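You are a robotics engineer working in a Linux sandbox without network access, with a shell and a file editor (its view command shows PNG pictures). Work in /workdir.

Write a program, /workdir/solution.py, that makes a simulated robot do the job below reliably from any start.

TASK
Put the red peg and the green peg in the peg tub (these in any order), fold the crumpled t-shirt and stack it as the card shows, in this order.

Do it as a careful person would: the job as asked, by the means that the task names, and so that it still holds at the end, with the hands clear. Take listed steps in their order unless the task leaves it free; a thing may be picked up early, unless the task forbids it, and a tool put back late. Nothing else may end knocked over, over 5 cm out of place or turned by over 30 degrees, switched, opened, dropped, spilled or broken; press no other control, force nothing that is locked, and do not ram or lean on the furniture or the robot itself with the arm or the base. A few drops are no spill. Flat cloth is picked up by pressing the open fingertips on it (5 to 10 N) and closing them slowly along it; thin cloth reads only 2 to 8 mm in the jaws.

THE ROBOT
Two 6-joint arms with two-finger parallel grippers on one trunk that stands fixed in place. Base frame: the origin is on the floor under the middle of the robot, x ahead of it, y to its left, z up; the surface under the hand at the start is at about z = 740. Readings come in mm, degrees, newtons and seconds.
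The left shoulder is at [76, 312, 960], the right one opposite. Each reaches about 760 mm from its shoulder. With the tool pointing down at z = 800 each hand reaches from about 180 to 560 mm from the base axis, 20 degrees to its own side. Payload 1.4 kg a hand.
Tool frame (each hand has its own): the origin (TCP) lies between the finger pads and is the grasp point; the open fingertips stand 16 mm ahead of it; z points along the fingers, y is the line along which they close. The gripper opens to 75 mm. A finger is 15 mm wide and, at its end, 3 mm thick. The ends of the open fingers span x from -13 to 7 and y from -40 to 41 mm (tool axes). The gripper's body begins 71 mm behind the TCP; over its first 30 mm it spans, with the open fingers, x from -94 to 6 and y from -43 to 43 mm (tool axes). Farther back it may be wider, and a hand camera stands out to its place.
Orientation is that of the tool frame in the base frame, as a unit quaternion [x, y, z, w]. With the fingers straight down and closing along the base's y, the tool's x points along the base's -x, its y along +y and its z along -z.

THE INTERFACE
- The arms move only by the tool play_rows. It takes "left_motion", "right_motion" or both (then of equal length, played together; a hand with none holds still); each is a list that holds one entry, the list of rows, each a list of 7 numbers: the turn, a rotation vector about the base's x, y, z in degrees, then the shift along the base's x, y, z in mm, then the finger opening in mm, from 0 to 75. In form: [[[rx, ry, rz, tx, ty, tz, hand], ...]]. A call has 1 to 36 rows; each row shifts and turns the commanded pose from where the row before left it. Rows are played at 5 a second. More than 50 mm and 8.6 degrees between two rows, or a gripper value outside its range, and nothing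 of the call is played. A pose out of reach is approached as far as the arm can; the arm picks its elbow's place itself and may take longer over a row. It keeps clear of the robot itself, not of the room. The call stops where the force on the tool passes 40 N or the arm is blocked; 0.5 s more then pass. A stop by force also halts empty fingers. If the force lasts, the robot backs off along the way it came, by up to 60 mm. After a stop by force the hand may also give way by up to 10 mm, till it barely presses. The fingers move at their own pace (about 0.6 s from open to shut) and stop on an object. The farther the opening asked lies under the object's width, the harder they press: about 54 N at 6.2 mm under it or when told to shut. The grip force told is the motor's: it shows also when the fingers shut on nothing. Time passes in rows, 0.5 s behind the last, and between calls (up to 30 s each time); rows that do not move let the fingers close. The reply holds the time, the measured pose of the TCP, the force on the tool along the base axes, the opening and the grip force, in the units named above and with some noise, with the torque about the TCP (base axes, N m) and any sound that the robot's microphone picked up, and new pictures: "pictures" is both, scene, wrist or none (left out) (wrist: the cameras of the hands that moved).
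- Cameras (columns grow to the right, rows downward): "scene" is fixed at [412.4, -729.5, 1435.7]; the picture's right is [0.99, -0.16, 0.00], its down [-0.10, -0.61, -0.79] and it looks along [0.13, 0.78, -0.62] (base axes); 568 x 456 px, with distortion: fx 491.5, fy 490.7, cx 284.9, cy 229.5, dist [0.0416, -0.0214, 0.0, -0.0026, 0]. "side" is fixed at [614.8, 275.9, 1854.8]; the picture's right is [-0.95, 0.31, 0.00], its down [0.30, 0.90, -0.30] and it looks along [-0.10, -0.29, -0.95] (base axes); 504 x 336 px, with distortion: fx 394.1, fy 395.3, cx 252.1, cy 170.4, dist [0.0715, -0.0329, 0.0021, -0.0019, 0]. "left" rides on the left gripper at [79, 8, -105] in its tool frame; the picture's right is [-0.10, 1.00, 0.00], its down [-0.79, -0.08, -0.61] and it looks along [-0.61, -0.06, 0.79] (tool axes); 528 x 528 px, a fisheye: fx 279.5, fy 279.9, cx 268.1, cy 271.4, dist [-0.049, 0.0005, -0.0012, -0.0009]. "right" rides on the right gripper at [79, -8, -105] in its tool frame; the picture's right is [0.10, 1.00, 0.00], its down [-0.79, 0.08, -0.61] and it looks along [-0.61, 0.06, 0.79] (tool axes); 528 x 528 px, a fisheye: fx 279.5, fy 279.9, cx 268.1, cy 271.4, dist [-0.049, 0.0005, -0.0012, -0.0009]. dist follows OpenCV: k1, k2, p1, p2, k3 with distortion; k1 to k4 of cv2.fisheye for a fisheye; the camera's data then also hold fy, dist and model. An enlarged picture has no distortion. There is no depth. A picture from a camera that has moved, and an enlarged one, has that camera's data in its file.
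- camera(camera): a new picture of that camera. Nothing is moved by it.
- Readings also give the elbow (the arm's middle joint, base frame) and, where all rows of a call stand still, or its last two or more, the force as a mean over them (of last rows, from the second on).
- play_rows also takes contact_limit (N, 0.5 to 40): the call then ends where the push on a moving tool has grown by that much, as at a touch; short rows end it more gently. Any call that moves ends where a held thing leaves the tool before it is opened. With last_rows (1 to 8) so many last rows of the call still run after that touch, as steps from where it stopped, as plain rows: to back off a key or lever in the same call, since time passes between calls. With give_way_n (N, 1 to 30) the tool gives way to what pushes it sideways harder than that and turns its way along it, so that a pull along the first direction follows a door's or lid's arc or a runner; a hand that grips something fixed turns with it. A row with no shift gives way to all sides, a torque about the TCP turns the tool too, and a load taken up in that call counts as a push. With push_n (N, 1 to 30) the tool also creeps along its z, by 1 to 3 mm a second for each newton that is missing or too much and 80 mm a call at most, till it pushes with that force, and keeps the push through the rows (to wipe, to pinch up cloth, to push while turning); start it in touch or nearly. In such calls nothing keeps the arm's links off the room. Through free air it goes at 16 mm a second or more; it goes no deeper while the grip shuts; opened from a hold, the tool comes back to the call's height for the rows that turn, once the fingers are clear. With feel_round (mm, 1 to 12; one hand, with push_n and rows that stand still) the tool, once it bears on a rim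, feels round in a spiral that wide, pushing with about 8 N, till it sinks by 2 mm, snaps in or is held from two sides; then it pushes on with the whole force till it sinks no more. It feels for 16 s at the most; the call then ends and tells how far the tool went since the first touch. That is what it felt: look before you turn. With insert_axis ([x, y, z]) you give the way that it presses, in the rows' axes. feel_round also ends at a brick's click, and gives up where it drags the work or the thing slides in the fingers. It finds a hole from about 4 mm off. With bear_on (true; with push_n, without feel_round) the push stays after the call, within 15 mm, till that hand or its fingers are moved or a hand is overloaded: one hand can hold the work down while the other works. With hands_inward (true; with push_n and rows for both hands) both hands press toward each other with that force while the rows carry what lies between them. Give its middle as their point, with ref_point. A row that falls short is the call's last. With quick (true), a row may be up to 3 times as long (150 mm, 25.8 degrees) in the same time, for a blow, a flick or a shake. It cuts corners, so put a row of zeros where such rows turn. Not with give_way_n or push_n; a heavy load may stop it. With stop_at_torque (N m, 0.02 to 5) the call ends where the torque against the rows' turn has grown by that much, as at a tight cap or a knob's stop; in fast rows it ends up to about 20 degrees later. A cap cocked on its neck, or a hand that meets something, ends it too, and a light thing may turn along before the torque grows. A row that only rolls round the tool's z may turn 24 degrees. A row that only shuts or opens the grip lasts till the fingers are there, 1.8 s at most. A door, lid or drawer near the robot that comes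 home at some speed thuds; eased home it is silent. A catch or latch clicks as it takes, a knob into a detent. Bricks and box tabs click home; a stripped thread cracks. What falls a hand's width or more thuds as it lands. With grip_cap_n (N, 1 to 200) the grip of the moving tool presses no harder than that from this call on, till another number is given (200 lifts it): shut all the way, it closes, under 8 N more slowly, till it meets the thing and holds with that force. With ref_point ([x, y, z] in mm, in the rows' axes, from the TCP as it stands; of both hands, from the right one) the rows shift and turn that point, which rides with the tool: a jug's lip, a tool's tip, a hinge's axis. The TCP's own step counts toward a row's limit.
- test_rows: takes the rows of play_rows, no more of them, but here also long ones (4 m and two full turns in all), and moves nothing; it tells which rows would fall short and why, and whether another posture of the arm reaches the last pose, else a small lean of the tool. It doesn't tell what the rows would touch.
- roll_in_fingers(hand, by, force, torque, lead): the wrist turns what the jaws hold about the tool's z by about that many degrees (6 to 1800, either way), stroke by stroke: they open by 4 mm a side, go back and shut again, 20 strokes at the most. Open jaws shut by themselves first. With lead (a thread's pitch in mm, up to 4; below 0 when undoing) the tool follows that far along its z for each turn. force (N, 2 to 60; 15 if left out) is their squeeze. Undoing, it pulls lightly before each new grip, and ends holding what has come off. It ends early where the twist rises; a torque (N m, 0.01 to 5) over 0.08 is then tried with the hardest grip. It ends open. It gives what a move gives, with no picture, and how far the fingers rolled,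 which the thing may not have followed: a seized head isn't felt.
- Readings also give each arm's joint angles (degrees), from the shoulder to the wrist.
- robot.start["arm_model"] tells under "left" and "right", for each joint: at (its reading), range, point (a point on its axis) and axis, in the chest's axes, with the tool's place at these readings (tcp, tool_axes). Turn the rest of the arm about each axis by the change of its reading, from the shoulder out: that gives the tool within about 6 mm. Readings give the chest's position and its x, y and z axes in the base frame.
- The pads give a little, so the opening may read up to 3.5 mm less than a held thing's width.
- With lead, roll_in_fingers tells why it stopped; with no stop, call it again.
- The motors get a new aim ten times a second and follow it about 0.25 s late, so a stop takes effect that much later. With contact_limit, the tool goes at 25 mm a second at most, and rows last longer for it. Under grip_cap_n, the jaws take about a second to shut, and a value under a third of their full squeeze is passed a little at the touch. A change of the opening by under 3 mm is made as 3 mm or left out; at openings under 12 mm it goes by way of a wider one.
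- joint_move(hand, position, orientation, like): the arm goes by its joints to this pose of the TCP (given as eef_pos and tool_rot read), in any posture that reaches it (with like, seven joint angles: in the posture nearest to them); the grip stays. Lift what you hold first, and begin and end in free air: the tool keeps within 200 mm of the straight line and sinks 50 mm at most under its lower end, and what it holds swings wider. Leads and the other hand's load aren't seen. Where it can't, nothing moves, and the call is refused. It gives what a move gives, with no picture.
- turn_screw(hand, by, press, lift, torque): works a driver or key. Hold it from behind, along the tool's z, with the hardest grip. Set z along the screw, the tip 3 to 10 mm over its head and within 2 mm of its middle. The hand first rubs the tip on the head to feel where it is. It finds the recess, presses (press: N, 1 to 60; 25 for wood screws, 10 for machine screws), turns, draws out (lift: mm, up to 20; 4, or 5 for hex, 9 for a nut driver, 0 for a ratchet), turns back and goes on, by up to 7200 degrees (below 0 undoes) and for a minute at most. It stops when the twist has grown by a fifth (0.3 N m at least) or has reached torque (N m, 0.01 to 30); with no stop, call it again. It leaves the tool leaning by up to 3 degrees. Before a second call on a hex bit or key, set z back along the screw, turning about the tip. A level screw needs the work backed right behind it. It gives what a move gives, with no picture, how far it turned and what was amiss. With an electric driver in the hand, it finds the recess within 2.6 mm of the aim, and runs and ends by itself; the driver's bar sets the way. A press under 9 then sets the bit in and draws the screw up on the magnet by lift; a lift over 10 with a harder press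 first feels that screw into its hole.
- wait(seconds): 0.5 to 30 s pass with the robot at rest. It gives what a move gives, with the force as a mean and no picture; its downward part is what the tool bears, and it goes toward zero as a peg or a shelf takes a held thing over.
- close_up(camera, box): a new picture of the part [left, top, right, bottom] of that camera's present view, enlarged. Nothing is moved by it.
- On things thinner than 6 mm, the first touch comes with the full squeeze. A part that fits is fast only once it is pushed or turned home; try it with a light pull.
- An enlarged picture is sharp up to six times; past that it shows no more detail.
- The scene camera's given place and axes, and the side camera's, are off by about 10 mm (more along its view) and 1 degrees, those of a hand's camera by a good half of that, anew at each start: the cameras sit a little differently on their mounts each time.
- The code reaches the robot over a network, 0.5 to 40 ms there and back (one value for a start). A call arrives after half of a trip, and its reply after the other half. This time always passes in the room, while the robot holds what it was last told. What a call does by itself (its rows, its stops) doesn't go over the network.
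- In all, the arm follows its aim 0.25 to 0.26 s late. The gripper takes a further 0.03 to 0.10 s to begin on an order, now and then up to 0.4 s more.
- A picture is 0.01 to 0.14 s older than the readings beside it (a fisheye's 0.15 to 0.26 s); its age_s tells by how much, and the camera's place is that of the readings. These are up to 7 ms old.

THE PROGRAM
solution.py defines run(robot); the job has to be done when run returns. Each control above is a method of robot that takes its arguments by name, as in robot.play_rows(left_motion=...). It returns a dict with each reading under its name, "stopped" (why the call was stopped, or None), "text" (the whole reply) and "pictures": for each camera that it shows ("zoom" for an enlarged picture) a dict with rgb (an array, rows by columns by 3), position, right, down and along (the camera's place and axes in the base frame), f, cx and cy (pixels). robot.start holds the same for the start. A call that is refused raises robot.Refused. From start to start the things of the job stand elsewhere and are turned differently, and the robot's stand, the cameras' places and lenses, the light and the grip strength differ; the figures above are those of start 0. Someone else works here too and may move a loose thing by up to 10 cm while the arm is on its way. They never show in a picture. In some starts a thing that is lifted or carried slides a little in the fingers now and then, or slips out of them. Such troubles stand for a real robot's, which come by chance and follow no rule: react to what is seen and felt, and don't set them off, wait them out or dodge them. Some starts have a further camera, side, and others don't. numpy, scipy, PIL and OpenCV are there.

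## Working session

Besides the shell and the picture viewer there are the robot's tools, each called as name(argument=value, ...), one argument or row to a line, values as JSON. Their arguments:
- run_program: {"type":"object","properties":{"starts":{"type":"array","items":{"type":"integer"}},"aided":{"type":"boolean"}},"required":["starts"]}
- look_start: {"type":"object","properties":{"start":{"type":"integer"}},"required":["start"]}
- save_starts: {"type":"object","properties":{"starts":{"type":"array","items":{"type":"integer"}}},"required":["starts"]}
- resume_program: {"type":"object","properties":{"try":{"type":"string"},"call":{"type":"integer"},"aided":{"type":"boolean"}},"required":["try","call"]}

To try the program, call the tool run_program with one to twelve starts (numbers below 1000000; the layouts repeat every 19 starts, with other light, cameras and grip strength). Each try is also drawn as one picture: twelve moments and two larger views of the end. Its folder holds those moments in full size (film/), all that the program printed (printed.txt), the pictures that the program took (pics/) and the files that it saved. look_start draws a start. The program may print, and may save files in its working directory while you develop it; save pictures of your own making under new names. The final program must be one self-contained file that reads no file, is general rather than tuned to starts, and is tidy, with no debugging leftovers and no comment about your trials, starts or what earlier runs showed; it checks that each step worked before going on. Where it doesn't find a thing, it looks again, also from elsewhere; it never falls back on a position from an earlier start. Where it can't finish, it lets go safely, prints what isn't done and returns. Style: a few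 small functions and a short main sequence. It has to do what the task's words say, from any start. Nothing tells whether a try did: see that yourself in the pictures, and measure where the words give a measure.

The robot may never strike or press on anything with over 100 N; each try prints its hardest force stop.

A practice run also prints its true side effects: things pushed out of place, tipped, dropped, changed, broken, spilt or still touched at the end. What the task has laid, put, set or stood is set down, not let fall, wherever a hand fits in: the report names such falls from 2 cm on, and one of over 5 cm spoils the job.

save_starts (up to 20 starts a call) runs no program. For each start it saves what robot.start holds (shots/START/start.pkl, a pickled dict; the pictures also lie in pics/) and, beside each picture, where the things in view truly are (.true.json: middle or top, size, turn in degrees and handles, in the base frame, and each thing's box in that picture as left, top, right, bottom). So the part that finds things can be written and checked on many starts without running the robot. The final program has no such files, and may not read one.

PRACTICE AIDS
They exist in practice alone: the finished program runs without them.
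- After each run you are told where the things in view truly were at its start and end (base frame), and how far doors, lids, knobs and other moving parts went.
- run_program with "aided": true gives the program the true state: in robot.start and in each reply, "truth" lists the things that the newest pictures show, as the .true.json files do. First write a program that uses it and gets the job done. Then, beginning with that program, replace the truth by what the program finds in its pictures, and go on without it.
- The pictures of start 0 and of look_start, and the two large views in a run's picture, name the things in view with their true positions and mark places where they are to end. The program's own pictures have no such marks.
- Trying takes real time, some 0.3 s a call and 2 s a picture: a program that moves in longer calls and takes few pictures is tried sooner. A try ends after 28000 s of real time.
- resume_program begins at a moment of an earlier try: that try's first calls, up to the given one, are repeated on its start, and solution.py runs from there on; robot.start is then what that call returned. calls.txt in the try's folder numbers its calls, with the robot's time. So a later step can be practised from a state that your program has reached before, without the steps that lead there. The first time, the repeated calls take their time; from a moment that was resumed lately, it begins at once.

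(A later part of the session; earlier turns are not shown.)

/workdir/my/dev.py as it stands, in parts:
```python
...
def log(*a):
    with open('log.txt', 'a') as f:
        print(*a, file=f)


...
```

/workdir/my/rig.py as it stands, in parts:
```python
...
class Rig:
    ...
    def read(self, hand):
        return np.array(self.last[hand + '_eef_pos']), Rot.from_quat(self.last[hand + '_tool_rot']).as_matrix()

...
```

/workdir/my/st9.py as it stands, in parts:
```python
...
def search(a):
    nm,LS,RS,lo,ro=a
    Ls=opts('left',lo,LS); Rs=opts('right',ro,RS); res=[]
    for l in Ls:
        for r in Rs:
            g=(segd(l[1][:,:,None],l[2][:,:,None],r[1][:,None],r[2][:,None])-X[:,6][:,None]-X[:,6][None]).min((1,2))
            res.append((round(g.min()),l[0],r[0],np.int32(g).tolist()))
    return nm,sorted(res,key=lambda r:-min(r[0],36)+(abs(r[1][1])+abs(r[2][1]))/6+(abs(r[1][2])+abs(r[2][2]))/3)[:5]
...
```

```bash
cd /workdir && cat > /tmp/lat.py <<'E'
import sys,glob,re,ast,numpy as np
way=lambda d:np.array([np.cos(np.radians(d)),np.sin(np.radians(d))])
def own(x,xy):
    ax=np.array([way(x[2]+90),way(x[2])]); return (np.array(xy)[...,:2]-(x[:2]-215*ax[1]))@ax.T
for run in ('051','052'):
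  for d in sorted(glob.glob(f'/workdir/runs/{run}_start*'),key=lambda s:int(s.split('start')[-1])):
    L=open(d+'/log.txt').read().split('\n'); st={}
    if not any(l.startswith('held') for l in L): continue
    for l in L:
        if m:=re.match(r'## (\d+ )?(\w+) .*?(\[\[.*\]\])',l): pts=np.array(ast.literal_eval(m[3])); st[m[2]]=pts; tag=m[2]
        if l.startswith('fit flat'): x=np.array([float(v) for v in re.search(r'\[(.*?)\]',l)[1].split()]); st['x']=x; st['n0']=own(x,pts[4])
        if l.startswith('near'): st['near']=ast.literal_eval(l[5:].split(']] ')[0]+']]')[0]
        if l.startswith('strip'): st['sides']=ast.literal_eval(l[6:].split(']]')[0]+']]'); st['n1']=own(st['x'],pts[4])
        if l.startswith('packet'):
            x=np.array([float(v) for v in re.findall(r'\[(.*?)\]',l)[1].split()]); st['n2']=own(x,pts[4]); st['ps']=ast.literal_eval('[['+l.split('[[')[1].split(']]')[0]+']]'); st['pw']=re.search(r'\] [\d.]+ (\d+)',l)[1]; st['ph']=own(x,pts[:2])
        if l.startswith('held'): st['held']=l
        if l.startswith('[{') and 'fin' not in st:
            a,b=l.split('}] [{'); t=ast.literal_eval(a+'}]')[0]; p=max(ast.literal_eval('[{'+b),key=lambda q:q['centre'][2])
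            f=np.radians(p['yaw']+90); A=np.array([[np.cos(f),np.sin(f)],[-np.sin(f),np.cos(f)]]); o=lambda q:((np.array(q)[...,:2]-p['centre'][:2])@A.T).round().astype(int)
            c=o(t['corners']); c=sorted(c.tolist(),key=lambda q:(q[0]<0,q[1]<0)); st['fin']=(c,o(t['neck']).tolist(),t['top_z'],'far',o(st['far'][[0,1,4]]).tolist() if 'far' in st else 0,'laid',o(st['laid'][4]).tolist() if 'laid' in st else 0, 'pile',p['centre'][:2],p['yaw']+90); break
    print(run,d.split('start')[-1],'neck0',st['n0'].round(),'near',st['near']); print('   strip',st['sides'],'neck',st['n1'].round()); print('   packet',st['pw'],st['ps'],'neck',st['n2'].round(),'hem',st['ph'].round().tolist(),st['held'][:22]); print('   fin',*st.get('fin',[]))
E
python3 /tmp/lat.py
```

```text
051 1 neck0 [  1. 417.] near [-98, -95, -94, -94, -94, -92, -90, -85, -83, -78]
   strip [[-96, -95, -93, -93, -94, -92, -90, -85, -81, -74], [95, 97, 97, 97, 99, 98, 102, 105, 109, 109]] neck [  4. 416.]
   packet 205 [[-105, -109, -108, -105, -100, -95, -94, -77], [101, 103, 101, 100, 98, 95, 86, 79]] neck [ -9. 322.] hem [[-38.0, 220.0], [38.0, 276.0]] held [ -1.9 117.5] -3 
   fin [[97, 113], [133, -70], [-96, 96], [-91, -101]] [118, 23] 813.0 far [[151, 48], [166, -43], [132, 0]] laid [121, 0] pile [289.0, 264.0] 9.0
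051 5 neck0 [ -2. 408.] near [-85, -93, -96, -99, -102, -100, -99, -98, -99, -101]
   strip [[-83, -92, -96, -99, -102, -102, -101, -98, -99, -93], [73, 86, 91, 93, 94, 91, 92, 91, 92, 92]] neck [  8. 407.]
   packet 207 [[-94, -102, -103, -102, -101, -100, -95, 19], [40, 109, 110, 105, 104, 99, 96, 71]] neck [  1. 312.] hem [[-33.0, 285.0], [36.0, 290.0]] held [  6.5 124.6] 2 1
   fin [[86, 91], [109, -90], [-105, 92], [-89, -93]] [99, -9] 815.0 far [[154, 37], [144, -54], [136, -7]] laid [100, -5] pile [283.0, 70.0] 5.0
051 10 neck0 [  3. 411.] near [-68, -83, -91, -95, -95, -97, -97, -97, -98, -100]
   strip [[-68, -81, -91, -95, -97, -97, -97, -96, -96, -94], [93, 90, 88, 84, 84, 85, 83, 83, 81, 79]] neck [ 11. 410.]
   packet 181 [[-89, -93, -93, -91, -89, -83, -81, -47], [93, 95, 92, 89, 86, 86, 85, 84]] neck [ 22. 318.] hem [[-6.0, 248.0], [52.0, 234.0]] held [  2.1 124.1] 0 1
   fin [[85, 74], [97, -99], [-114, 88], [-119, -98]] [94, -31] 821.0 far [[202, 18], [153, -41], [145, -6]] laid [97, -19] pile [336.0, 64.0] 0.0
051 13 neck0 [  4. 415.] near [-83, -85, -87, -89, -88, -88, -86, -85, -79, -83]
   strip [[-77, -82, -84, -88, -84, -82, -79, -75, -67, -62], [91, 91, 91, 95, 92, 98, 100, 101, 101, 101]] neck [ 30. 415.]
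   packet 185 [[-94, -96, -95, -91, -89, -85, -79, -61], [91, 97, 94, 92, 90, 82, 78, 74]] neck [  9. 323.] hem [[-30.0, 246.0], [43.0, 273.0]] held [  2.1 116.4] 0 1
   fin [[115, 84], [128, -66], [-97, 89], [-104, -84]] [120, -2] 814.0 far [[168, 33], [182, -39], [134, -14]] laid [124, -16] pile [278.0, 148.0] 1.0
051 14 neck0 [ 10. 422.] near [-105, -107, -109, -106, -104, -101, -98, -95, -95, -90]
   strip [[-102, -105, -107, -104, -103, -101, -99, -95, -93, -87], [78, 81, 82, 83, 84, 85, 84, 84, 90, 87]] neck [ 17. 421.]
   packet 188 [[-98, -98, -96, -95, -91, -88, -86, -65], [96, 98, 96, 93, 91, 90, 84, 84]] neck [ 16. 330.] hem [[-40.0, 273.0], [37.0, 262.0]] held [  1.6 114.1] 0 9
   fin [[114, 106], [132, -71], [-85, 85], [-89, -80]] [121, -1] 815.0 far [[205, 52], [198, -17], [139, 6]] laid [121, -11] pile [336.0, 216.0] 1.0
051 16 neck0 [ 10. 414.] near [-106, -103, -103, -104, -100, -99, -98, -97, -94, -92]
   strip [[-103, -102, -102, -102, -98, -97, -97, -95, -92, -89], [79, 80, 82, 84, 85, 84, 85, 87, 89, 87]] neck [ 14. 416.]
   packet 200 [[-100, -100, -102, -101, -97, -97, -94, -58], [99, 105, 101, 98, 98, 98, 79, 75]] neck [  9. 322.] hem [[-45.0, 272.0], [53.0, 235.0]] held [  3. 122.] 1 101
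   fin [[102, 103], [108, -66], [-105, 101], [-110, -84]] [109, 4] 828.0 far [[171, 56], [197, -42], [133, -4]] laid [113, -24] pile [335.0, 381.0] 3.0
051 18 neck0 [ -1. 411.] near [-92, -100, -99, -102, -102, -98, -100, -95, -92, -95]
   strip [[-88, -96, -97, -100, -102, -99, -100, -97, -95, -91], [82, 83, 83, 82, 85, 84, 83, 83, 86, 86]] neck [  9. 413.]
   packet 182 [[-99, -98, -95, -94, -95, -87, -80, -61], [88, 91, 86, 88, 89, 88, 87, 82]] neck [ 17. 323.] hem [[-46.0, 264.0], [38.0, 250.0]] held [ -1.7 117.2] -4 
   fin [[107, 97], [136, -70], [-85, 94], [-73, -89]] [122, 2] 816.0 far [[184, 69], [210, -17], [141, -2]] laid [122, -7] pile [337.0, 170.0] -1.0
052 0 neck0 [  2. 415.] near [-94, -97, -99, -101, -102, -105, -103, -97, -91, -90]
   strip [[-90, -96, -99, -101, -103, -105, -103, -97, -93, -80], [73, 74, 73, 77, 79, 79, 79, 83, 85, 81]] neck [ 12. 417.]
   packet 186 [[-110, -107, -101, -92, -85, -80, -83, -47], [99, 100, 97, 93, 86, 83, 78, 70]] neck [  9. 322.] hem [[-9.0, 236.0], [26.0, 256.0]] held [ -0.4 118.6] -2 
   fin [[97, 82], [132, -86], [-107, 85], [-109, -109]] [119, -21] 817.0 far [[191, 15], [203, -25], [135, -32]] laid [122, -31] pile [338.0, 155.0] -1.0
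052 3 neck0 [  2. 409.] near [-82, -87, -92, -93, -95, -96, -95, -96, -96, -97]
   strip [[-92, -93, -96, -95, -97, -96, -95, -95, -94, -89], [69, 73, 76, 81, 84, 86, 87, 90, 92, 93]] neck [ 12. 405.]
   packet 187 [[-94, -97, -96, -96, -91, -88, -83, -47], [89, 96, 91, 92, 92, 91, 92, 82]] neck [ 15. 312.] hem [[-30.0, 273.0], [10.0, 271.0]] held [  0.1 121.1] -1 
   fin [[113, 70], [115, -98], [-97, 93], [-106, -86]] [111, -24] 812.0 far [[154, 29], [163, -17], [131, -29]] laid [112, -31] pile [336.0, 130.0] 3.0
052 4 neck0 [ 12. 409.] near [-60, -68, -74, -80, -82, -84, -86, -86, -86, -89]
   strip [[-66, -72, -76, -80, -82, -82, -84, -84, -82, -79], [98, 98, 100, 100, 98, 96, 94, 96, 92, 86]] neck [ 21. 406.]
   packet 187 [[-96, -97, -97, -97, -95, -93, -95, -65], [81, 98, 96, 92, 86, 80, 68, 68]] neck [  1. 319.] hem [[-32.0, 283.0], [17.0, 282.0]] held [  1.9 122.7] 0 1
   fin [[104, 81], [110, -85], [-106, 90], [-95, -105]] [99, -6] 816.0 far [[180, 28], [180, -26], [156, -11]] laid [100, -18] pile [330.0, 106.0] -1.0
052 6 neck0 [  3. 417.] near [-98, -100, -100, -100, -102, -102, -100, -101, -100, -100]
   strip [[-98, -96, -94, -94, -94, -95, -92, -91, -90, -87], [77, 74, 69, 71, 73, 74, 76, 76, 78, 78]] neck [ 20. 421.]
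   packet 181 [[-87, -86, -88, -89, -88, -88, -91, -66], [92, 95, 96, 92, 89, 80, 71, 67]] neck [ 14. 332.] hem [[-39.0, 271.0], [29.0, 251.0]] held [  6.  124.6] 3 9
   fin [[73, 96], [84, -63], [-94, 100], [-88, -70]] [30, -22] 821.0 far [[69, 52], [101, -29], [22, -31]] laid [29, -29] pile [287.0, 130.0] 1.0
052 7 neck0 [  8. 400.] near [-78, -83, -90, -93, -96, -97, -96, -95, -92, -93]
   strip [[-82, -85, -92, -95, -98, -99, -98, -97, -92, -91], [74, 77, 80, 81, 82, 83, 84, 83, 83, 78]] neck [ 11. 400.]
   packet 187 [[-95, -96, -95, -91, -90, -87, -85, -44], [72, 99, 98, 94, 89, 86, 76, 69]] neck [ 13. 311.] hem [[-8.0, 280.0], [17.0, 281.0]] held [  4.2 128.8] 1 1
   fin [[85, 83], [106, -72], [-113, 89], [-101, -93]] [92, -5] 813.0 far [[177, 17], [171, -18], [153, -12]] laid [93, -16] pile [337.0, 109.0] 3.0
052 8 neck0 [  9. 414.] near [-105, -103, -102, -103, -103, -99, -95, -91, -89, -87]
   strip [[-99, -99, -99, -102, -102, -100, -95, -93, -91, -85], [71, 70, 69, 69, 72, 74, 78, 77, 79, 79]] neck [ 12. 415.]
   packet 183 [[-93, -93, -96, -92, -90, -90, -79, -53], [85, 94, 92, 90, 85, 83, 78, 74]] neck [ 14. 323.] hem [[-28.0, 279.0], [32.0, 265.0]] held [ -1.4 120.6] -1 
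   fin [[85, 76], [126, -62], [-125, 81], [-113, -90]] [107, -13] 813.0 far [[185, 55], [203, -12], [148, -8]] laid [115, -11] pile [285.0, 207.0] -5.0
052 12 neck0 [ -1. 407.] near [-75, -84, -87, -89, -90, -90, -89, -89, -88, -88]
   strip [[-75, -84, -86, -89, -91, -90, -89, -87, -86, -83], [86, 85, 82, 83, 86, 87, 89, 90, 91, 91]] neck [  6. 406.]
   packet 187 [[-92, -96, -96, -94, -94, -90, -92, 30], [89, 99, 95, 90, 86, 82, 78, 62]] neck [ -3. 306.] hem [[-20.0, 259.0], [10.0, 287.0]] held [  2.7 121.2] -1 
   fin [[97, 83], [108, -93], [-111, 86], [-100, -98]] [100, -8] 811.0 far [[176, 32], [164, -15], [149, -2]] laid [101, -14] pile [330.0, 93.0] 4.0
052 15 neck0 [ 16. 405.] near [-96, -101, -101, -103, -101, -98, -95, -90, -84, -76]
   strip [[-103, -106, -104, -105, -102, -98, -95, -89, -84, -75], [81, 83, 85, 86, 88, 89, 87, 83, 82, 79]] neck [ 23. 403.]
   packet 195 [[-99, -99, -98, -94, -94, -91, -77, -55], [60, 106, 103, 99, 95, 92, 70, 68]] neck [  9. 314.] hem [[-47.0, 264.0], [18.0, 288.0]] held [  6.2 126.1] 2 1
   fin [[118, 47], [102, -103], [-86, 104], [-105, -91]] [106, -39] 813.0 far [[161, 53], [166, -34], [146, -26]] laid [111, -36] pile [295.0, 176.0] -8.0
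```

```bash
cd /workdir && cat my/rig.py; sed -n 1,200p my/kin.py
```

```text
# ---------------------------------------------------------------- the two arms

def pose(xy, height, yaw, tilt=0.0, lean=0.0, grip=0.0):
    """A waypoint: the place of the fingertips, the turn of the tool and the opening."""
    return np.array([xy[0], xy[1], TABLE + height, yaw, tilt, lean, grip], float)


def other(hand):
    return 'left' if hand == 'right' else 'right'


def motion(rows, first=0):
    """As many rows as one call takes."""
    return {hand + '_motion': [np.array(r[first:first + 36]).tolist()] for hand, r in rows.items()}


class Rig:
    """Moves the fingertips along waypoints and takes pictures whose pose is known."""

    def __init__(self, robot):
        self.robot, self.last = robot, robot.start
        self.errors = {hand: np.zeros(12) for hand in BASE}
        self.sent, self.aim, self.hidden, self.table = {}, {}, {}, None
        for hand in BASE:
            self.settle(hand, OPEN)

    def settle(self, hand, grip):
        """Takes the place where the hand is as its aim."""
        self.sent[hand] = self.read(hand)
        pos, rot = bent(hand, *self.sent[hand], self.errors[hand])
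        yaw, tilt, lean = Rot.from_matrix(rot @ tool(0)).as_euler('ZYX', degrees=True)
        self.aim[hand] = np.r_[pos + rot @ TIP, bearing(hand, pos) + wrap(yaw - bearing(hand, pos)), -tilt, lean, grip]

    def read(self, hand):
        return np.array(self.last[hand + '_eef_pos']), Rot.from_quat(self.last[hand + '_tool_rot']).as_matrix()

    def tip(self, hand):
        pos, rot = bent(hand, *self.read(hand), self.errors[hand])
        return pos + rot @ TIP

    def width(self, hand):
        return self.last[hand + '_grip_width']

    def order(self, hand, waypoint):
        """The pose that the motors must read to bring the fingertips to a waypoint."""
        tip, rot = bent(hand, waypoint[:3], tool(*waypoint[3:6]), -self.errors[hand])
        rot = within_reach(hand, tip, rot)
        return tip - rot @ TIP, rot

    def step(self, hand, pos, rot):
        return np.r_[Rot.from_matrix(rot @ self.sent[hand][1].T).as_rotvec(degrees=True), pos - self.sent[hand][0]]

    def rows(self, goals, speed, quick):
        """Rows that take the hands from their aims to the goals together."""
        limits = np.array([min(speed / 5, 120 if quick else 44), 25 if quick else 8.3])
        gaps = [goals[hand] - self.aim[hand] for hand in goals]
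        count = int(np.ceil(max(1, *(length(gap[:3]) / limits[0] for gap in gaps), *(length(gap[3:6]) / limits[1] for gap in gaps))))
        rows = {hand: [] for hand in goals}
        for share in np.arange(1, count + 1) / count:
            waypoints = {hand: self.aim[hand] + share * gap for hand, gap in zip(goals, gaps)}
            orders = {hand: self.order(hand, waypoint) for hand, waypoint in waypoints.items()}
            parts = int(np.ceil(max(1, *(length(self.step(hand, *order)[:3]) / limits[1] for hand, order in orders.items()))))
            for left in range(parts, 0, -1):
                for hand, order in orders.items():
                    step = np.round(self.step(hand, *order) / left, 1)
                    self.sent[hand] = self.sent[hand][0] + step[3:], turn(step[:3]) @ self.sent[hand][1]
                    rows[hand].append([*step, waypoints[hand][6]])
        self.aim.update({hand: goal.copy() for hand, goal in goals.items()})
        return rows

    def play(self, rows, **options):
        """Plays rows in as many calls as they need; tells whether all were played."""
        for first in range(0, len(next(iter(rows.values()))), 36):
            self.last = self.robot.play_rows(**motion(rows, first), **options)
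            report(self, rows, first)  # dev
            short = bool(self.last['stopped']) or 'out of reach' in self.last['text']
            if short:
                for hand in rows:
                    self.settle(hand, rows[hand][first:first + 36][-1][6])
                return False
        return True

    def plan(self, paths, speed, quick):
        """Rows that take each hand through its waypoints, leg by leg together."""
        paths = {hand: np.atleast_2d(path) for hand, path in paths.items()}
        legs = [self.rows({hand: path[min(i, len(path) - 1)] for hand, path in paths.items()}, pace, quick)
                for i, pace in enumerate(np.broadcast_to(speed, max(map(len, paths.values()))))]
        return {hand: [row for leg in legs for row in leg[hand]] for hand in paths}

    def go(self, paths, speed=240.0, **options):
        return self.play(self.plan(paths, speed, options.get('quick')), **options)

    def can(self, paths):
        """Whether the arms would get through their waypoints, clear of each other."""
        kept = dict(self.sent), dict(self.aim)
        rows = self.plan(paths, 600, True)
        self.sent, self.aim = kept
        text = self.robot.test_rows(**motion(rows))['text']
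        log('can', text[:170])  # dev
        return 'fall short' not in text

    def grip(self, hands, opening):
        """Opens or shuts the fingers where they are."""
        for _ in range(2):
            if self.go({hand: np.r_[self.aim[hand][:6], opening] for hand in hands}):
                return

    def let_go(self, hands, opening, height=None, rise=110):
        """Opens the fingers, after sinking straight down to a height if one is given, and lifts the hands clear."""
        if height is not None:
            self.go({hand: np.r_[self.aim[hand][:2], TABLE + height, self.aim[hand][3:]] for hand in hands}, 160)
        self.go({hand: [np.r_[self.aim[hand][:6] + (0, 0, up, 0, 0, 0), opening] for up in (1.2, 2.4, 3.6, rise)] for hand in hands}, [6.5, 6.5, 6.5, 220])

    def shot(self, hand):
        return hand, self.read(hand), self.robot.camera(camera=hand)['pictures'][hand]

    def look(self, hand):
        self.last = self.robot.wait(seconds=0.5)
        return locate(self.shot(hand), self.hidden[hand] & (self.width(hand) > 60), self.errors[hand], self.table)

    def dash(self, paths):
        """A quick move of empty hands through free air."""
        return self.go(paths, 450, quick=True)

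    def draw_in(self):
        """Draws both hands in toward their shoulders before they swing to the front, clear of anything beside the table."""
        self.go({hand: [pose(BASE[hand][:2] + 190 * way(angle), 260, angle, 30, grip=OPEN) for angle in (bearing(hand, self.aim[hand]), 0)] for hand in BASE})

    def tour(self):
        """Shots of the table from many poses of both hands."""
        shots = []
        for poses in SURVEY:
            self.go({hand: np.r_[p, OPEN] for hand, p in zip(BASE, poses)})
            shots += [self.shot(hand) for hand in BASE]
        return shots

    def survey(self):
        """Views of the whole table; the first time it learns the errors of both arms from them."""
        shots = self.tour()
        if self.table is not None:
            return [locate(shot, self.hidden[shot[0]], self.errors[shot[0]], self.table) for shot in shots]
        masks = {hand: finger_mask([View(shot[2]) for shot in shots if shot[0] == hand]) for hand in BASE}
        self.hidden = {hand: ndimage.binary_dilation(mask, iterations=3) for hand, mask in masks.items()}
        self.errors, views = calibrate(shots, self.hidden, {hand: finger_tips(mask) for hand, mask in masks.items()})
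        self.table = chart(views)
        return views

    def overview(self, hand):
        """A view from high above, with the other hand out of the way."""
        self.dash({other(hand): PARK[other(hand)], hand: OVERVIEW[hand]})
        return self.look(hand)


SURVEY = [((300, 260, 980, -10, 0, 0), (330, -150, 980, 20, 0, 0)),
          ((430, 230, 920, 10, 0, 0), (430, -330, 920, -20, 0, 0)),
          ((480, 130, 940, -30, 12, 0), (440, -420, 950, -70, 0, 0)),
          ((350, 130, 930, -80, 0, 0), (480, -200, 930, 50, 8, 0)),
          ((335, 110, 1110, -140, -17, 18), (400, -400, 960, 60, 0, 0)),
          ((260, 300, 980, -30, 0, 0), (300, -215, 1090, 140, -20, -13))]
OVERVIEW = {'left': np.r_[SURVEY[-2][0], OPEN], 'right': np.r_[SURVEY[-1][1], OPEN]}
PARK = {'left': pose((235, 295), 220, -10, grip=OPEN), 'right': pose((280, -450), 220, -10, grip=OPEN)}
import itertools

import cv2
import numpy as np
from scipy import ndimage, optimize, stats
from scipy.spatial.transform import Rotation as Rot

TABLE = 740.0
BASE = {'left': np.array([60.0, 300.0, 960.0]), 'right': np.array([60.0, -300.0, 960.0])}
UP = np.array([0.0, 0.0, 1.0])
OPEN = 75.0
EASY_STRETCH = 502.0
TIP = np.array([0.0, 0.0, 16.0])
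HAND_CORNERS = np.array([[79, 0, -121], [-94, 43, -100], [-94, -43, -100], [6, 43, -100], [6, -43, -100]])
HAND_SKIN = np.array([[x, side * y, z] for xs, y, z in (((-13, 7), 26, 0), ((-41, 7), 33, -30), ((-69, 7), 40, -60), ((-94, 6), 43, -87), ((97,), 25, -115))
                      for x in xs for side in (-1, 1)])


# ---------------------------------------------------------------- geometry of the arms

def unit(v):
    return v / np.maximum(np.linalg.norm(v, axis=-1, keepdims=True), 1e-9)


def length(v):
    return np.linalg.norm(v, axis=-1)


def heading(v):
    return np.degrees(np.arctan2(v[1], v[0]))


def way(angle):
    return np.array([np.cos(np.radians(angle)), np.sin(np.radians(angle))])


def wrap(angle):
    return (angle + 180) % 360 - 180


def at(xy, height):
    return np.array([xy[0], xy[1], TABLE + height])


def turn(vector):
    """The matrix of a rotation vector in degrees."""
    return cv2.Rodrigues(np.radians(vector))[0]


def tool(yaw, tilt=0.0, lean=0.0):
    """Tool axes: fingers down, tipped by tilt toward the heading yaw, closing across that heading."""
    return turn(yaw * UP) @ turn([0, -tilt, 0]) @ turn([lean, 0, 0]) @ np.diag([-1.0, 1.0, -1.0])


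def bearing(hand, pos):
    return heading(np.asarray(pos)[:2] - BASE[hand][:2])


def posture(hand, tip, rot):
    """The arm's angles for a pose of the fingertips (swing, shoulder, bend, pitch, lean, roll) and its stretch."""
    x, z = rot[:, 0], rot[:, 2]
    wrist = tip - 182.3 * z - 44.0 * x - BASE[hand]
    swing = np.arctan2(wrist[1], wrist[0])
    out, side = np.array([np.cos(swing), np.sin(swing), 0]), np.array([-np.sin(swing), np.cos(swing), 0])
    pitch = np.arctan2(z @ out, -z[2])
    ahead = np.cos(pitch) * out + np.sin(pitch) * UP
    far, high = wrist @ out - 20 - 74 * np.sin(pitch), wrist[2] + 74 * np.cos(pitch)
    span = np.hypot(far, high)
    bend = np.arccos(max(-1, min(1, (span ** 2 - 264 ** 2 - 252.2 ** 2) / (2 * 264 * 252.2))))
    shoulder = np.arctan2(far, high) - np.arctan2(252.2 * np.sin(bend), 264 + 252.2 * np.cos(bend))
    return *np.degrees([swing, shoulder, bend, pitch, np.arcsin(z @ side), np.arctan2(-rot[:, 1] @ ahead, -x @ ahead)]), span


def slack(hand, tip, rot, stretch=514):
    """How far a pose of the fingertips lies inside the arm's limits (degrees; 2 mm count as one)."""
    swing, shoulder, bend, pitch, lean, roll, span = posture(hand, tip, rot)
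    parts = tip + HAND_CORNERS @ rot.T
    return min(110 - abs(swing), shoulder + 60, 115 - shoulder, 143 - bend, 87 - abs(166.2 - pitch - shoulder - bend),
               75 - abs(lean), 116 - abs(roll), (stretch - span) / 2, np.max([parts[:, 0] - 176, abs(parts[:, 1]) - 450, parts[:, 2] - 925], 0).min() / 2)


def within_reach(hand, tip, rot):
    """The tool axes, rolled back and pitched no more than the arm needs to bring the fingertips to tip."""
    axis = np.r_[way(bearing(hand, tip) - 90), 0]

    def pitched(pitch):
        axes = turn(pitch * axis) @ rot
        roll = posture(hand, tip, axes)[5]
        return axes @ turn((roll - np.clip(roll, -112, 112)) * UP)

    room = lambda pitch: min(2, slack(hand, tip, pitched(pitch), EASY_STRETCH))
    if room(0) >= 2:
        return pitched(0)
    best = max(sorted(range(-60, 131, 10), key=abs), key=room)
    for step in np.sign(best) * np.array([5, 2.5, 1.2, 0.6]):
        best -= step * (room(best - step) >= 2)
    return pitched(best)


def bent(hand, pos, rot, errors):
    """The true pose of the tool, from the pose read and its errors (turn and shift, in the arm's own plane)."""
    plane = turn(bearing(hand, pos) * UP)
    return pos + plane @ errors[3:6], turn(plane @ errors[:3]) @ rot


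def crowding(tip, rot, blocks):
    """How deep the hand would stand in the things on the table."""
    parts = tip + HAND_SKIN @ rot.T
    return sum(np.minimum(8 - block.distance(parts[:, :2]), TABLE + block.size[2] + 8 - parts[:, 2]).max().clip(0) for block in blocks)


def stance(hand, tip, along, strict, blocks=(), steepest=40, leans=(0, -8, 8, -16, 16), tilt=0):
    """The cost and the turn (yaw, tilt, lean) of the easiest way to bring the fingertips to tip, closing across the heading along."""
    ahead, best = bearing(hand, tip), (np.inf, None)
    turns = itertools.product(ahead + np.arange(-110, 111, 10), range(-20, steepest + 1, 5), leans)
    for cost, *turned in sorted((strict * wrap(2 * (y - along)) ** 2 / 240 + abs(y - ahead) / 20 + abs(t - tilt) / 2 + abs(l), y, t, l) for y, t, l in turns):
        if cost < min(best[0], 110) and slack(hand, tip - 8 * UP, tool(*turned)) >= 3:
            best = min(best, (cost + 2 * crowding(tip, tool(*turned), blocks), turned))
    return best
```

```bash
cd /workdir && d=runs/052_start; F="$(for k in 14 15 16 17 18 20 22 24; do echo ${d}17/k${k}_look.pkl; done; for k in 21 22 23 24 25 26 27 29; do echo ${d}2/k${k}_look.pkl; done; for k in 28 29 30 32; do echo ${d}11/k${k}_look.pkl; done; for k in 04 06; do echo ${d}17/k${k}_look.pkl; done; echo ${d}6/k03_look.pkl ${d}3/k04_look.pkl)"; H=3 G="(170,-680),(660,-60)" python3 my/show.py 2 6 $F; grep -n -B3 -A8 "^held" ${d}6/log.txt | cut -c1-230 | head -30; grep -n -i -B4 -A3 "stop" ${d}7/log.txt | cut -c1-250 | head -30; grep -A12 -m1 "^## 3 look" ${d}6/log.txt | cut -c1-220
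```

```text
296-pinch {'left': array([385. , -95.1, 740. ,   2.4,   0. ,   0. ,  56. ])}
297-  [371.0|2327] l [386 -95 754] e[ 1 -2 12 -1  0  0] F[ 7 -6  3] w56.0 f0
298-  [372.7|2357] l [ 388 -101  753] e[ 3 -7 18 -2 -1  0] F[ 7 -7  4] w2.2 f57
299:held [  6.  124.6] 3 99 330.0687179233584
300-  [378.7|2454] l [531 149 895] e[ 0 -3  1 -1 -1  0] F[-3  1 -3] w2.2 f57
301-## far t=378.7 top 879.0 [[355, 183, 803], [388, 103, 796], [372, 165, 804], [417, 103, 783], [310, 99, 783]]
302-  [382.6|2525] l [190 120 800] e[ 4 -3  0  0 -1  0] F[-2  2  0] w2.2 f57
303-## laid t=382.6 top 835.0 [[347, 185, 791], [351, 104, 801], [340, 168, 790], [332, 99, 817], [316, 102, 783]]
304-  [384.3|2547] l [186 126 857] e[ 1  3 -3  1  0  0] F[ 1  0 -4] w34.2 f0
305-  [385.6|2549] l [ 280  127 1015] e[-2 -2  0  0  0  0] F[-5  2 -3] w75.0 f0 r [ 283 -453  961] e[ 3 -2  1 -1  0  0] F[-1  0  0] w75.0 f0
306-locate 40 [-0.2  1.6 -0.3 -2.   1.5 -1.2] 0.42
307-locate 32 [-0.1  1.7 -0.1 -2.5  0.1 -0.3] 0.32
15-       [-0.2, -1. ]])}), ('green', {'centre': array([389.4, -62.5]), 'facing': np.float64(57.49600822674958), 'size': array([72., 18., 14.,  0.]), 'axes': array([[ 0.5,  0.8],
16-       [-0.8,  0.5]])})]
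17-move red left {'left': (np.float64(29.676221464261346), [np.float64(-14.673715467330739), 35, 0]), 'right': (np.float64(inf), None)}
18-  [32.7|90] l [235 293 960] e[ 0 -2  1  0  0  0] F[2 0 1] w75.1 f0 r [ 282 -449  962] e[2 0 2 0 0 0] F[-4  3 -3] w75.1 f0
19:  [36.8|96] l [663 144 749] e[ 2  1 11  0  0  0] F[ 0 -1  1] w49.0 f0 stops so far: 1, the hardest at 40 N stopped in row 17 (left hand): the force on the tool passed its limit at 40 N (the readings are from after the stop); the commanded pose is 
20:  [38.4|98] l [663 143 853] e[ 0 -1 -6  0  1  0] F[11 -3  0] w49.0 f0 stops so far: 1, the hardest at 40 N
21:  [40.1|102] l [241 292 961] e[ 6 -3  1  0  0  0] F[ 2 -2  2] w75.1 f0 r [ 282 -451  962] e[ 2 -1  2  0  0  0] F[ 0 -1  1] w75.1 f0 stops so far: 1, the hardest at 40 N
22:  [42.0|104] r [ 282 -450  962] e[ 2 -1  2  0  0  0] F[0 0 1] w75.1 f0 l [ 337  113 1107] e[ 2  3 -3  1  0  0] F[ 2 -3  4] w75.1 f0 stops so far: 1, the hardest at 40 N
23-locate 57 [ 0.   0.1 -0.4  0.1 -2.8 -1. ] 0.32
24-locate 57 [-0.   0.1 -0.4  0.4 -2.2 -0.8] 0.27
25:  [45.1|110] l [238 296 959] e[ 3  1 -1  1  0  0] F[ 2 -1  1] w75.1 f0 r [ 302 -217 1089] e[ 2 -2 -1  0  0  0] F[1 2 4] w75.1 f0 stops so far: 1, the hardest at 40 N
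26-locate 59 [-0.6  0.5  0.7 -1.6 -4.3 -5.2] 0.25
27-locate 59 [-0.7  0.5  0.7 -1.4 -3.8 -4.6] 0.27
28-pegs red [[1.3, -142.53, 304.69, 107.98], [0.03, 172.9, 660.82, 142.53]]
--
31-       [-1. ,  0.2]])} [('red', {'centre': array([659.3, 143.2]), 'facing': np.float64(174.30911643989253), 'size': array([72., 18., 14.,  0.]), 'axes': array([[-1. ,  0.1],
32-       [-0.1, -1. ]])}), ('green', {'centre': array([389.1, -62.6]), 'facing': np.float64(56.35223289776475), 'size': array([72., 18., 14.,  0.]), 'axes': array([[ 0.6,  0.8],
33-       [-0.8,  0.6]])})]
34-move red left {'left': (np.float64(29.801572082069008), [np.float64(-4.6648363276382), 35, 0]), 'right': (np.float64(inf), None)}
35:  [48.9|118] l [237 296 958] e[ 2  1 -1  1  0  0] F[1 0 0] w75.1 f0 r [ 281 -452  960] e[ 1 -3  0 -1  0  0] F[-2  2 -1] w75.1 f0 stops so far: 1, the hardest at 40 N
36:  [52.8|123] l [659 143 748] e[ 0  0 10  0  0  0] F[-4  0  6] w49.0 f0 stops so far: 1, the hardest at 40 N
37:  [53.9|125] l [660 145 749] e[ 1  1 11  0 -1  0] F[-4  2  2] w15.3 f51 stops so far: 1, the hardest at 40 N
38:  [55.2|128] l [657 145 840] e[-2  1 -8  0  1  0] F[-8  2 -1] w15.3 f51 stops so far: 1, the hardest at 40 N
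39:  [57.9|133] l [ 590 -115  853] e[1 3 3 0 0 0] F[ 9 -5  0] w15.3 f51 stops so far: 1, the hardest at 40 N
40-locate 1 [0. 0. 0. 0. 0. 0.] 10.25
41-locate 0 [0. 0. 0. 0. 0. 0.] []
42-tub {'centre': array([ 589.3, -118. ]), 'facing': np.float64(77.31332865063729), 'size': array([128.,  98.,  45.,  22.]), 'axes': array([[ 0.2,  1. ],
43-       [-1. ,  0.2]])} {'centre': array([ 602.5, -141.8]), 'facing': np.float64(74.62458506458867), 'size': array([128.,  98.,  45.,  22.]), 'axes': array([[ 0.3,  1. ],
44-       [-1. ,  0.3]])}
45:  [61.2|147] l [ 594 -104  765] e[ 0 -3  7  0  0  0] F[-1  0  1] w15.3 f51 stops so far: 1, the hardest at 40 N
## 3 look t=127.4 open 0.4 top 784.0 [[214, -195, 742], [312, -264, 741], [385, -452, 741], [398, -322, 748], [348, -566, 751]]
fit None None 0.115 True 59272.0
  [129.8|698] l [ 283  134 1014] e[2 4 0 0 0 0] F[-4  3 -3] w74.5 f0 r [ 280 -447  962] e[-1  3  2  0  0  0] F[ 3 -1  2] w75.0 f0
locate 35 [-0.1  1.4  0.1 -2.3  2.2 -3.2] 0.31
locate 34 [ 0.   1.5  0.2 -1.1  0.5 -2.3] 0.29
## 4 pile t=130.8 open 0.4 top 784.0 [[214, -195, 742], [312, -264, 741], [385, -452, 741], [398, -322, 748], [348, -566, 751]]
fetch 52152 [ 268.5 -247.7  740.  -129.2   40.     0.    60. ]
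  [132.8|704] l [ 268 -246  864] e[-1  0 -5  0  0  0] F[-6  9 -2] w59.6 f0
pinch {'left': array([ 268.5, -247.7,  740. , -129.2,   40. ,    0. ,   60. ])}
  [134.6|716] l [ 269 -249  766] e[ 0 -3 25 -1  0  0] F[-1  4  7] w59.4 f0
  [136.4|740] l [ 266 -254  769] e[-2 -8 20 -2  0 -1] F[ 5 -8  2] w4.5 f29
  [142.0|761] l [ 303 -196  780] e[3 2 0 0 0 0] F[-5 10  0] w0.0 f44
## fetched t=142.0 top 783.0 [[222, -193, 742], [310, -263, 741], [385, -452, 741], [398, -322, 748], [348, -566, 751]]
```

View /workdir/my/a.png

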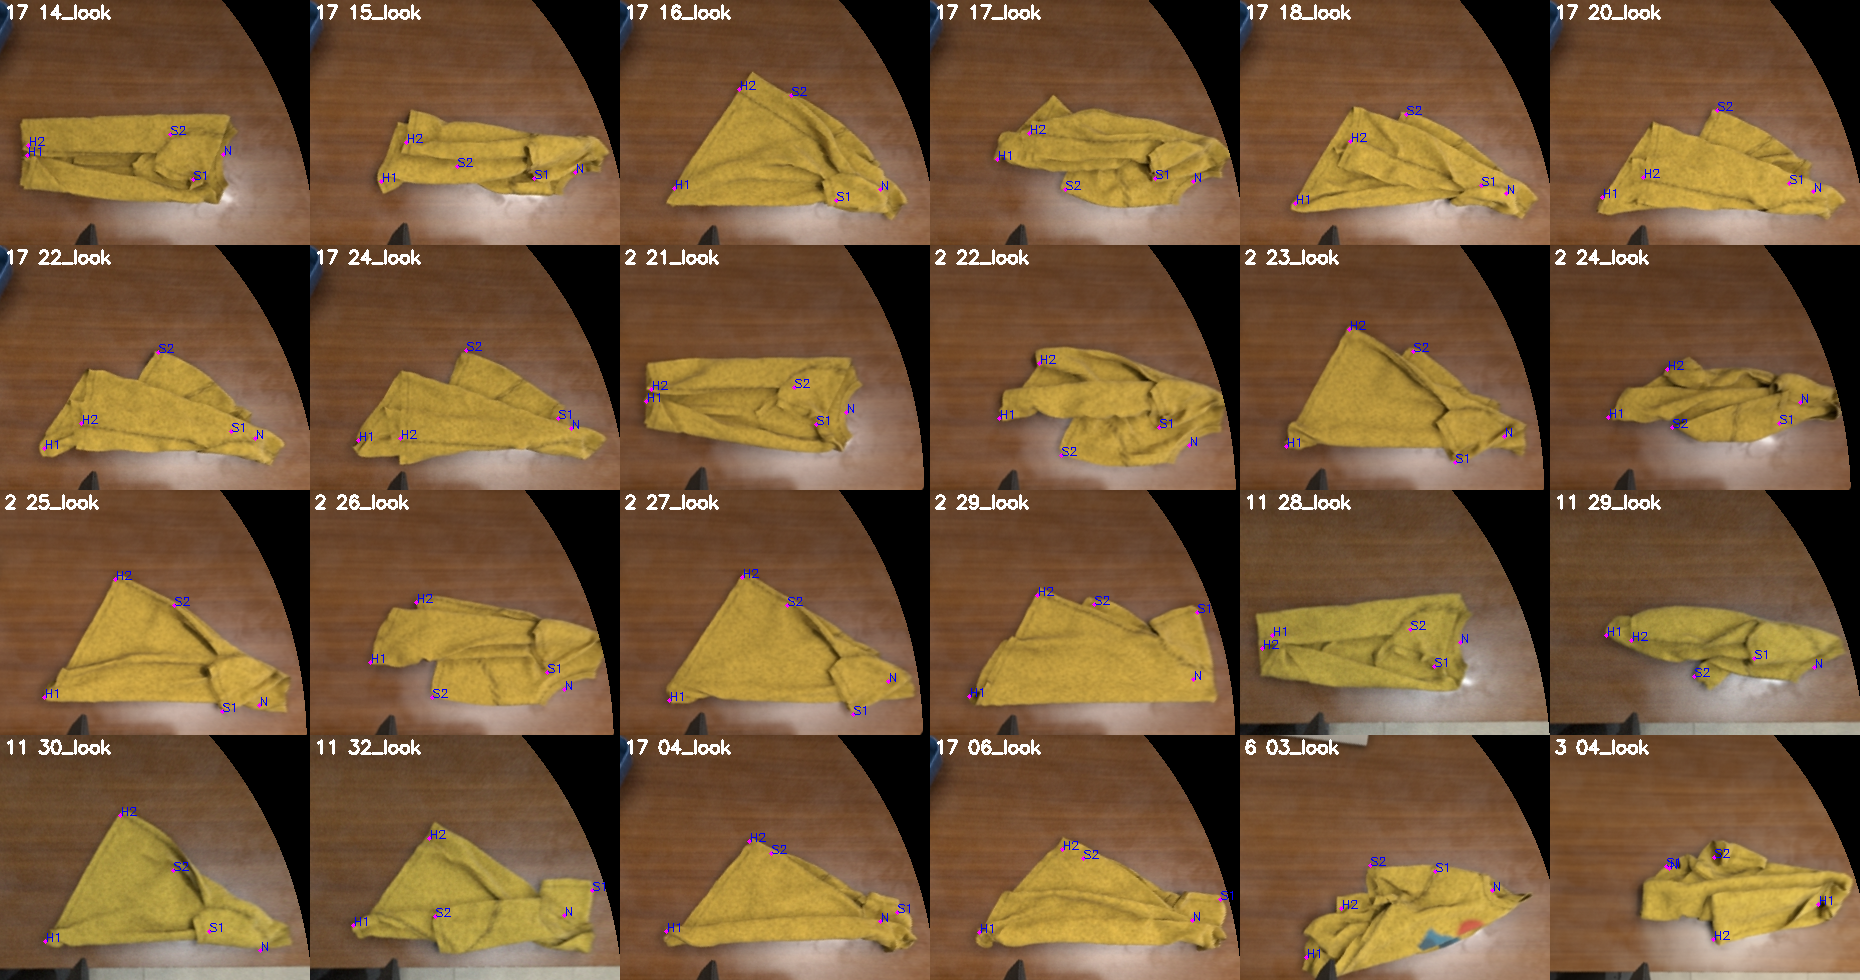

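```bash
cd /workdir && cat > /tmp/pin.py <<'E'
import glob,re,collections
rows=[]
for d in glob.glob('/workdir/runs/05[12]_start*'):
    L=open(d+'/log.txt').read().split('\n')
    for i,l in enumerate(L):
        if l.startswith('pinch'):
            R=[x for x in L[i+1:i+8] if x.startswith('  [')]
            if len(R)<3: continue
            g=lambda x:{m[0]:(int(m[1]),int(m[2]),float(m[3]),int(m[4])) for m in re.findall(r'([lr]) \[ *-?\d+ +-?\d+ +(\d+)\] \S*\[?[^F]*F\[ *-?\d+ +-?\d+ +(-?\d+)\] w([\d.]+) f(\d+)',x)}
            a,b=g(R[1]),g(R[2]); fetch=any(x.startswith('fetch') for x in L[i-3:i])
            for h in a:
                if h in b: rows.append((fetch,*a[h],b[h][2],b[h][3]))
print(len(rows))
C=collections.Counter()
for f,z,F,w,ff,w2,f2 in rows:
    C[(f,'w%.0f'%min(w,8),'ratio%.1f'%(round(ff/max(f2,1)*5)/5) if w2<20 else 'open','lost' if w2<0.7 else 'ok')]+=1
for k in sorted(C): print(k,C[k])
print([r[1:] for r in rows if r[0]][::6])
print([r[1:] for r in rows if not r[0] and r[5]<0.7])
E
python3 /tmp/pin.py; sed -n 285,298p runs/052_start6/log.txt | cut -c1-200; for s in 0 3 4 7 8 12 15; do grep -B1 -A1 "^held" runs/052_start$s/log.txt | cut -c1-100; done
```

```text
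649
(False, 'w0', 'open', 'ok') 35
(False, 'w1', 'open', 'ok') 3
(False, 'w1', 'ratio1.0', 'ok') 23
(False, 'w2', 'ratio1.0', 'ok') 245
(False, 'w3', 'ratio1.0', 'ok') 145
(False, 'w3', 'ratio1.2', 'ok') 1
(False, 'w4', 'ratio1.0', 'ok') 43
(False, 'w4', 'ratio1.2', 'ok') 5
(False, 'w4', 'ratio1.4', 'ok') 2
(False, 'w5', 'ratio0.2', 'ok') 1
(False, 'w5', 'ratio1.0', 'ok') 4
(False, 'w5', 'ratio1.2', 'ok') 1
(False, 'w6', 'ratio0.2', 'ok') 2
(False, 'w6', 'ratio1.0', 'ok') 3
(False, 'w6', 'ratio1.2', 'ok') 1
(False, 'w6', 'ratio1.4', 'ok') 1
(False, 'w6', 'ratio1.6', 'ok') 1
(False, 'w7', 'ratio1.0', 'ok') 1
(False, 'w7', 'ratio1.2', 'ok') 1
(False, 'w8', 'ratio1.2', 'ok') 1
(True, 'w2', 'ratio0.4', 'lost') 1
(True, 'w2', 'ratio0.6', 'lost') 1
(True, 'w2', 'ratio1.2', 'lost') 4
(True, 'w2', 'ratio1.4', 'lost') 1
(True, 'w3', 'ratio0.2', 'lost') 1
(True, 'w3', 'ratio1.4', 'lost') 1
(True, 'w4', 'ratio0.6', 'lost') 7
(True, 'w4', 'ratio0.8', 'lost') 2
(True, 'w4', 'ratio1.2', 'lost') 1
(True, 'w4', 'ratio1.4', 'lost') 3
(True, 'w5', 'ratio0.4', 'lost') 3
(True, 'w5', 'ratio0.6', 'lost') 5
(True, 'w5', 'ratio0.8', 'lost') 1
(True, 'w5', 'ratio1.0', 'lost') 3
(True, 'w5', 'ratio1.4', 'lost') 1
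(True, 'w6', 'ratio0.2', 'lost') 1
(True, 'w6', 'ratio0.6', 'lost') 9
(True, 'w6', 'ratio0.8', 'lost') 20
(True, 'w6', 'ratio1.0', 'lost') 5
(True, 'w6', 'ratio1.4', 'lost') 1
(True, 'w7', 'ratio0.4', 'lost') 2
(True, 'w7', 'ratio0.6', 'lost') 1
(True, 'w7', 'ratio0.8', 'lost') 8
(True, 'w7', 'ratio1.0', 'lost') 7
(True, 'w7', 'ratio1.2', 'lost') 2
(True, 'w7', 'ratio1.4', 'lost') 1
(True, 'w8', 'ratio0.0', 'lost') 1
(True, 'w8', 'ratio0.4', 'lost') 2
(True, 'w8', 'ratio0.6', 'lost') 1
(True, 'w8', 'ratio0.8', 'lost') 10
(True, 'w8', 'ratio1.0', 'lost') 9
(True, 'w8', 'ratio1.2', 'lost') 7
(True, 'w8', 'ratio1.4', 'lost') 8
[(790, 6, 2.5, 16, 0.0, 39), (790, 6, 5.0, 16, 0.0, 38), (791, 8, 5.2, 36, 0.0, 39), (791, 6, 6.0, 28, 0.0, 40), (792, 5, 7.5, 32, 0.0, 38), (788, 3, 4.8, 20, 0.0, 40), (788, 3, 6.0, 25, 0.0, 42), (791, 6, 6.4, 32, 0.0, 42), (792, 4, 7.3, 27, 0.0, 37), (791, 6, 8.7, 32, 0.0, 38), (791, 6, 2.1, 57, 0.0, 44), (791, 7, 2.8, 57, 0.0, 43), (792, 6, 4.5, 27, 0.0, 41), (792, 6, 5.9, 30, 0.0, 44), (792, 7, 6.3, 40, 0.0, 44), (790, 2, 5.3, 41, 0.0, 44), (789, 5, 7.6, 36, 0.0, 41), (789, 5, 7.3, 48, 0.0, 44), (789, 3, 7.8, 38, 0.0, 40), (788, 4, 4.8, 25, 0.0, 39), (790, 4, 8.4, 54, 0.0, 42), (792, 8, 12.0, 50, 0.0, 38)]
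[]
  [360.8|2268] r [ 397 -114 1021] e[-4  1  6  0 -1  0] F[6 3 4] w75.0 f0 l [232 297 961] e[-1  1  1  0  0  0] F[4 0 3] w74.5 f0
locate 73 [-0.4  0.3  0.  -0.8  2.6 -0.2] 0.3
locate 74 [-0.4  0.4  0.  -0.   3.6  0.5] 0.28
## 18 packet t=361.8 open 0.28 top 787.0 [[349, -249, 781], [416, -226, 758], [359, -231, 762], [424, -203, 745], [405, -308, 742]]
packet [385.3 -85. ] [ 385.8 -191.3  -87.6] 0.129 181 [[-87, -86, -88, -89, -88, -88, -91, -66], [92, 95, 96, 92, 89, 80, 71, 67]] [[100, 99, 98, 100, 99, 98], [312, 329, 325, 328, 343, 288]]
  [363.5|2273] r [ 284 -452  961] e[ 3 -2  1 -1  0  0] F[-4  2 -1] w75.0 f0
  [365.1|2275] l [383 -89 846] e[-2 -2 -4  0 -1  0] F[-2  2  0] w43.4 f0
pinch {'left': array([384.7, -89.1, 740. ,   2.4,   0. ,   0. ,  44. ])}
  [366.6|2286] l [382 -91 761] e[-2 -4 20 -1  0  0] F[-9  8  5] w43.4 f0
  [368.3|2303] l [383 -90 752] e[-1 -3  3 -1  0  0] F[ 3 -2  1] w0.0 f43
  [369.6|2316] l [383 -86 780] e[-1  1 -5  0  1  0] F[ 0  0 -2] w40.0 f0
pinch {'left': array([385. , -95.1, 740. ,   2.4,   0. ,   0. ,  56. ])}
  [371.0|2327] l [386 -95 754] e[ 1 -2 12 -1  0  0] F[ 7 -6  3] w56.0 f0
  [372.7|2357] l [ 388 -101  753] e[ 3 -7 18 -2 -1  0] F[ 7 -7  4] w2.2 f57
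  [228.4|1306] l [368 -73 748] e[ 1 -5 10 -1  0  0] F[0 2 2] w5.5 f13
held [ -0.4 118.6] -2 100 318.96744308532874
  [233.8|1369] l [584 176 891] e[-2  1  1  0  0  0] F[ 7 -3  1] w5.0 f10
  [540.2|3736] l [ 374 -100  748] e[ 1 -6 10 -2  0  0] F[1 0 3] w4.0 f54
held [  0.1 121.1] -1 101 317.0763726891776
  [545.6|3804] l [571 163 887] e[-5  0  0  0  1  0] F[-12   4  -3] w3.6 f54
  [267.6|1515] l [401 -78 747] e[ 2 -6 10 -2 -1  0] F[-1  0  2] w4.0 f53
held [  1.9 122.7] 0 103 314.81505881435737
  [273.0|1579] l [566 117 882] e[-6 -3 -2  0  1  0] F[-12   4  -2] w4.0 f53
  [620.6|4158] l [400 -98 752] e[ 3 -9 14 -2 -1  0] F[ 8 -8  2] w4.8 f51 stops so far: 1, the hardes
held [  4.2 128.8] 1 105 315.83969267904155
  [625.9|4233] l [569 140 880] e[-8 -1 -1  0  1  0] F[0 0 0] w4.4 f51 stops so far: 1, the hardest a
  [237.0|1322] l [361 -93 752] e[ 0 -5 11 -1  0  0] F[ 2 -2  1] w4.5 f57
held [ -1.4 120.6] -1 101 324.2756808863485
  [243.3|1397] l [533 208 893] e[ 0 -1  0  0  0  0] F[-11   3  -3] w3.8 f57
  [240.2|1257] l [388 -84 748] e[ 3 -5 10 -1 -1  0] F[-2  2  2] w3.9 f56
held [  2.7 121.2] -1 102 313.5322099666178
  [245.4|1318] l [567 123 880] e[-4 -2 -4  0  1  0] F[-5  2 -1] w3.7 f57
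  [222.2|1317] l [394 -86 750] e[ 4 -4 11 -1 -1  0] F[0 2 2] w3.5 f51
held [  6.2 126.1] 2 108 317.2194562177862
  [227.9|1383] l [536 158 884] e[-2 -2  1  0  0  1] F[-11   4  -2] w3.5 f51
```

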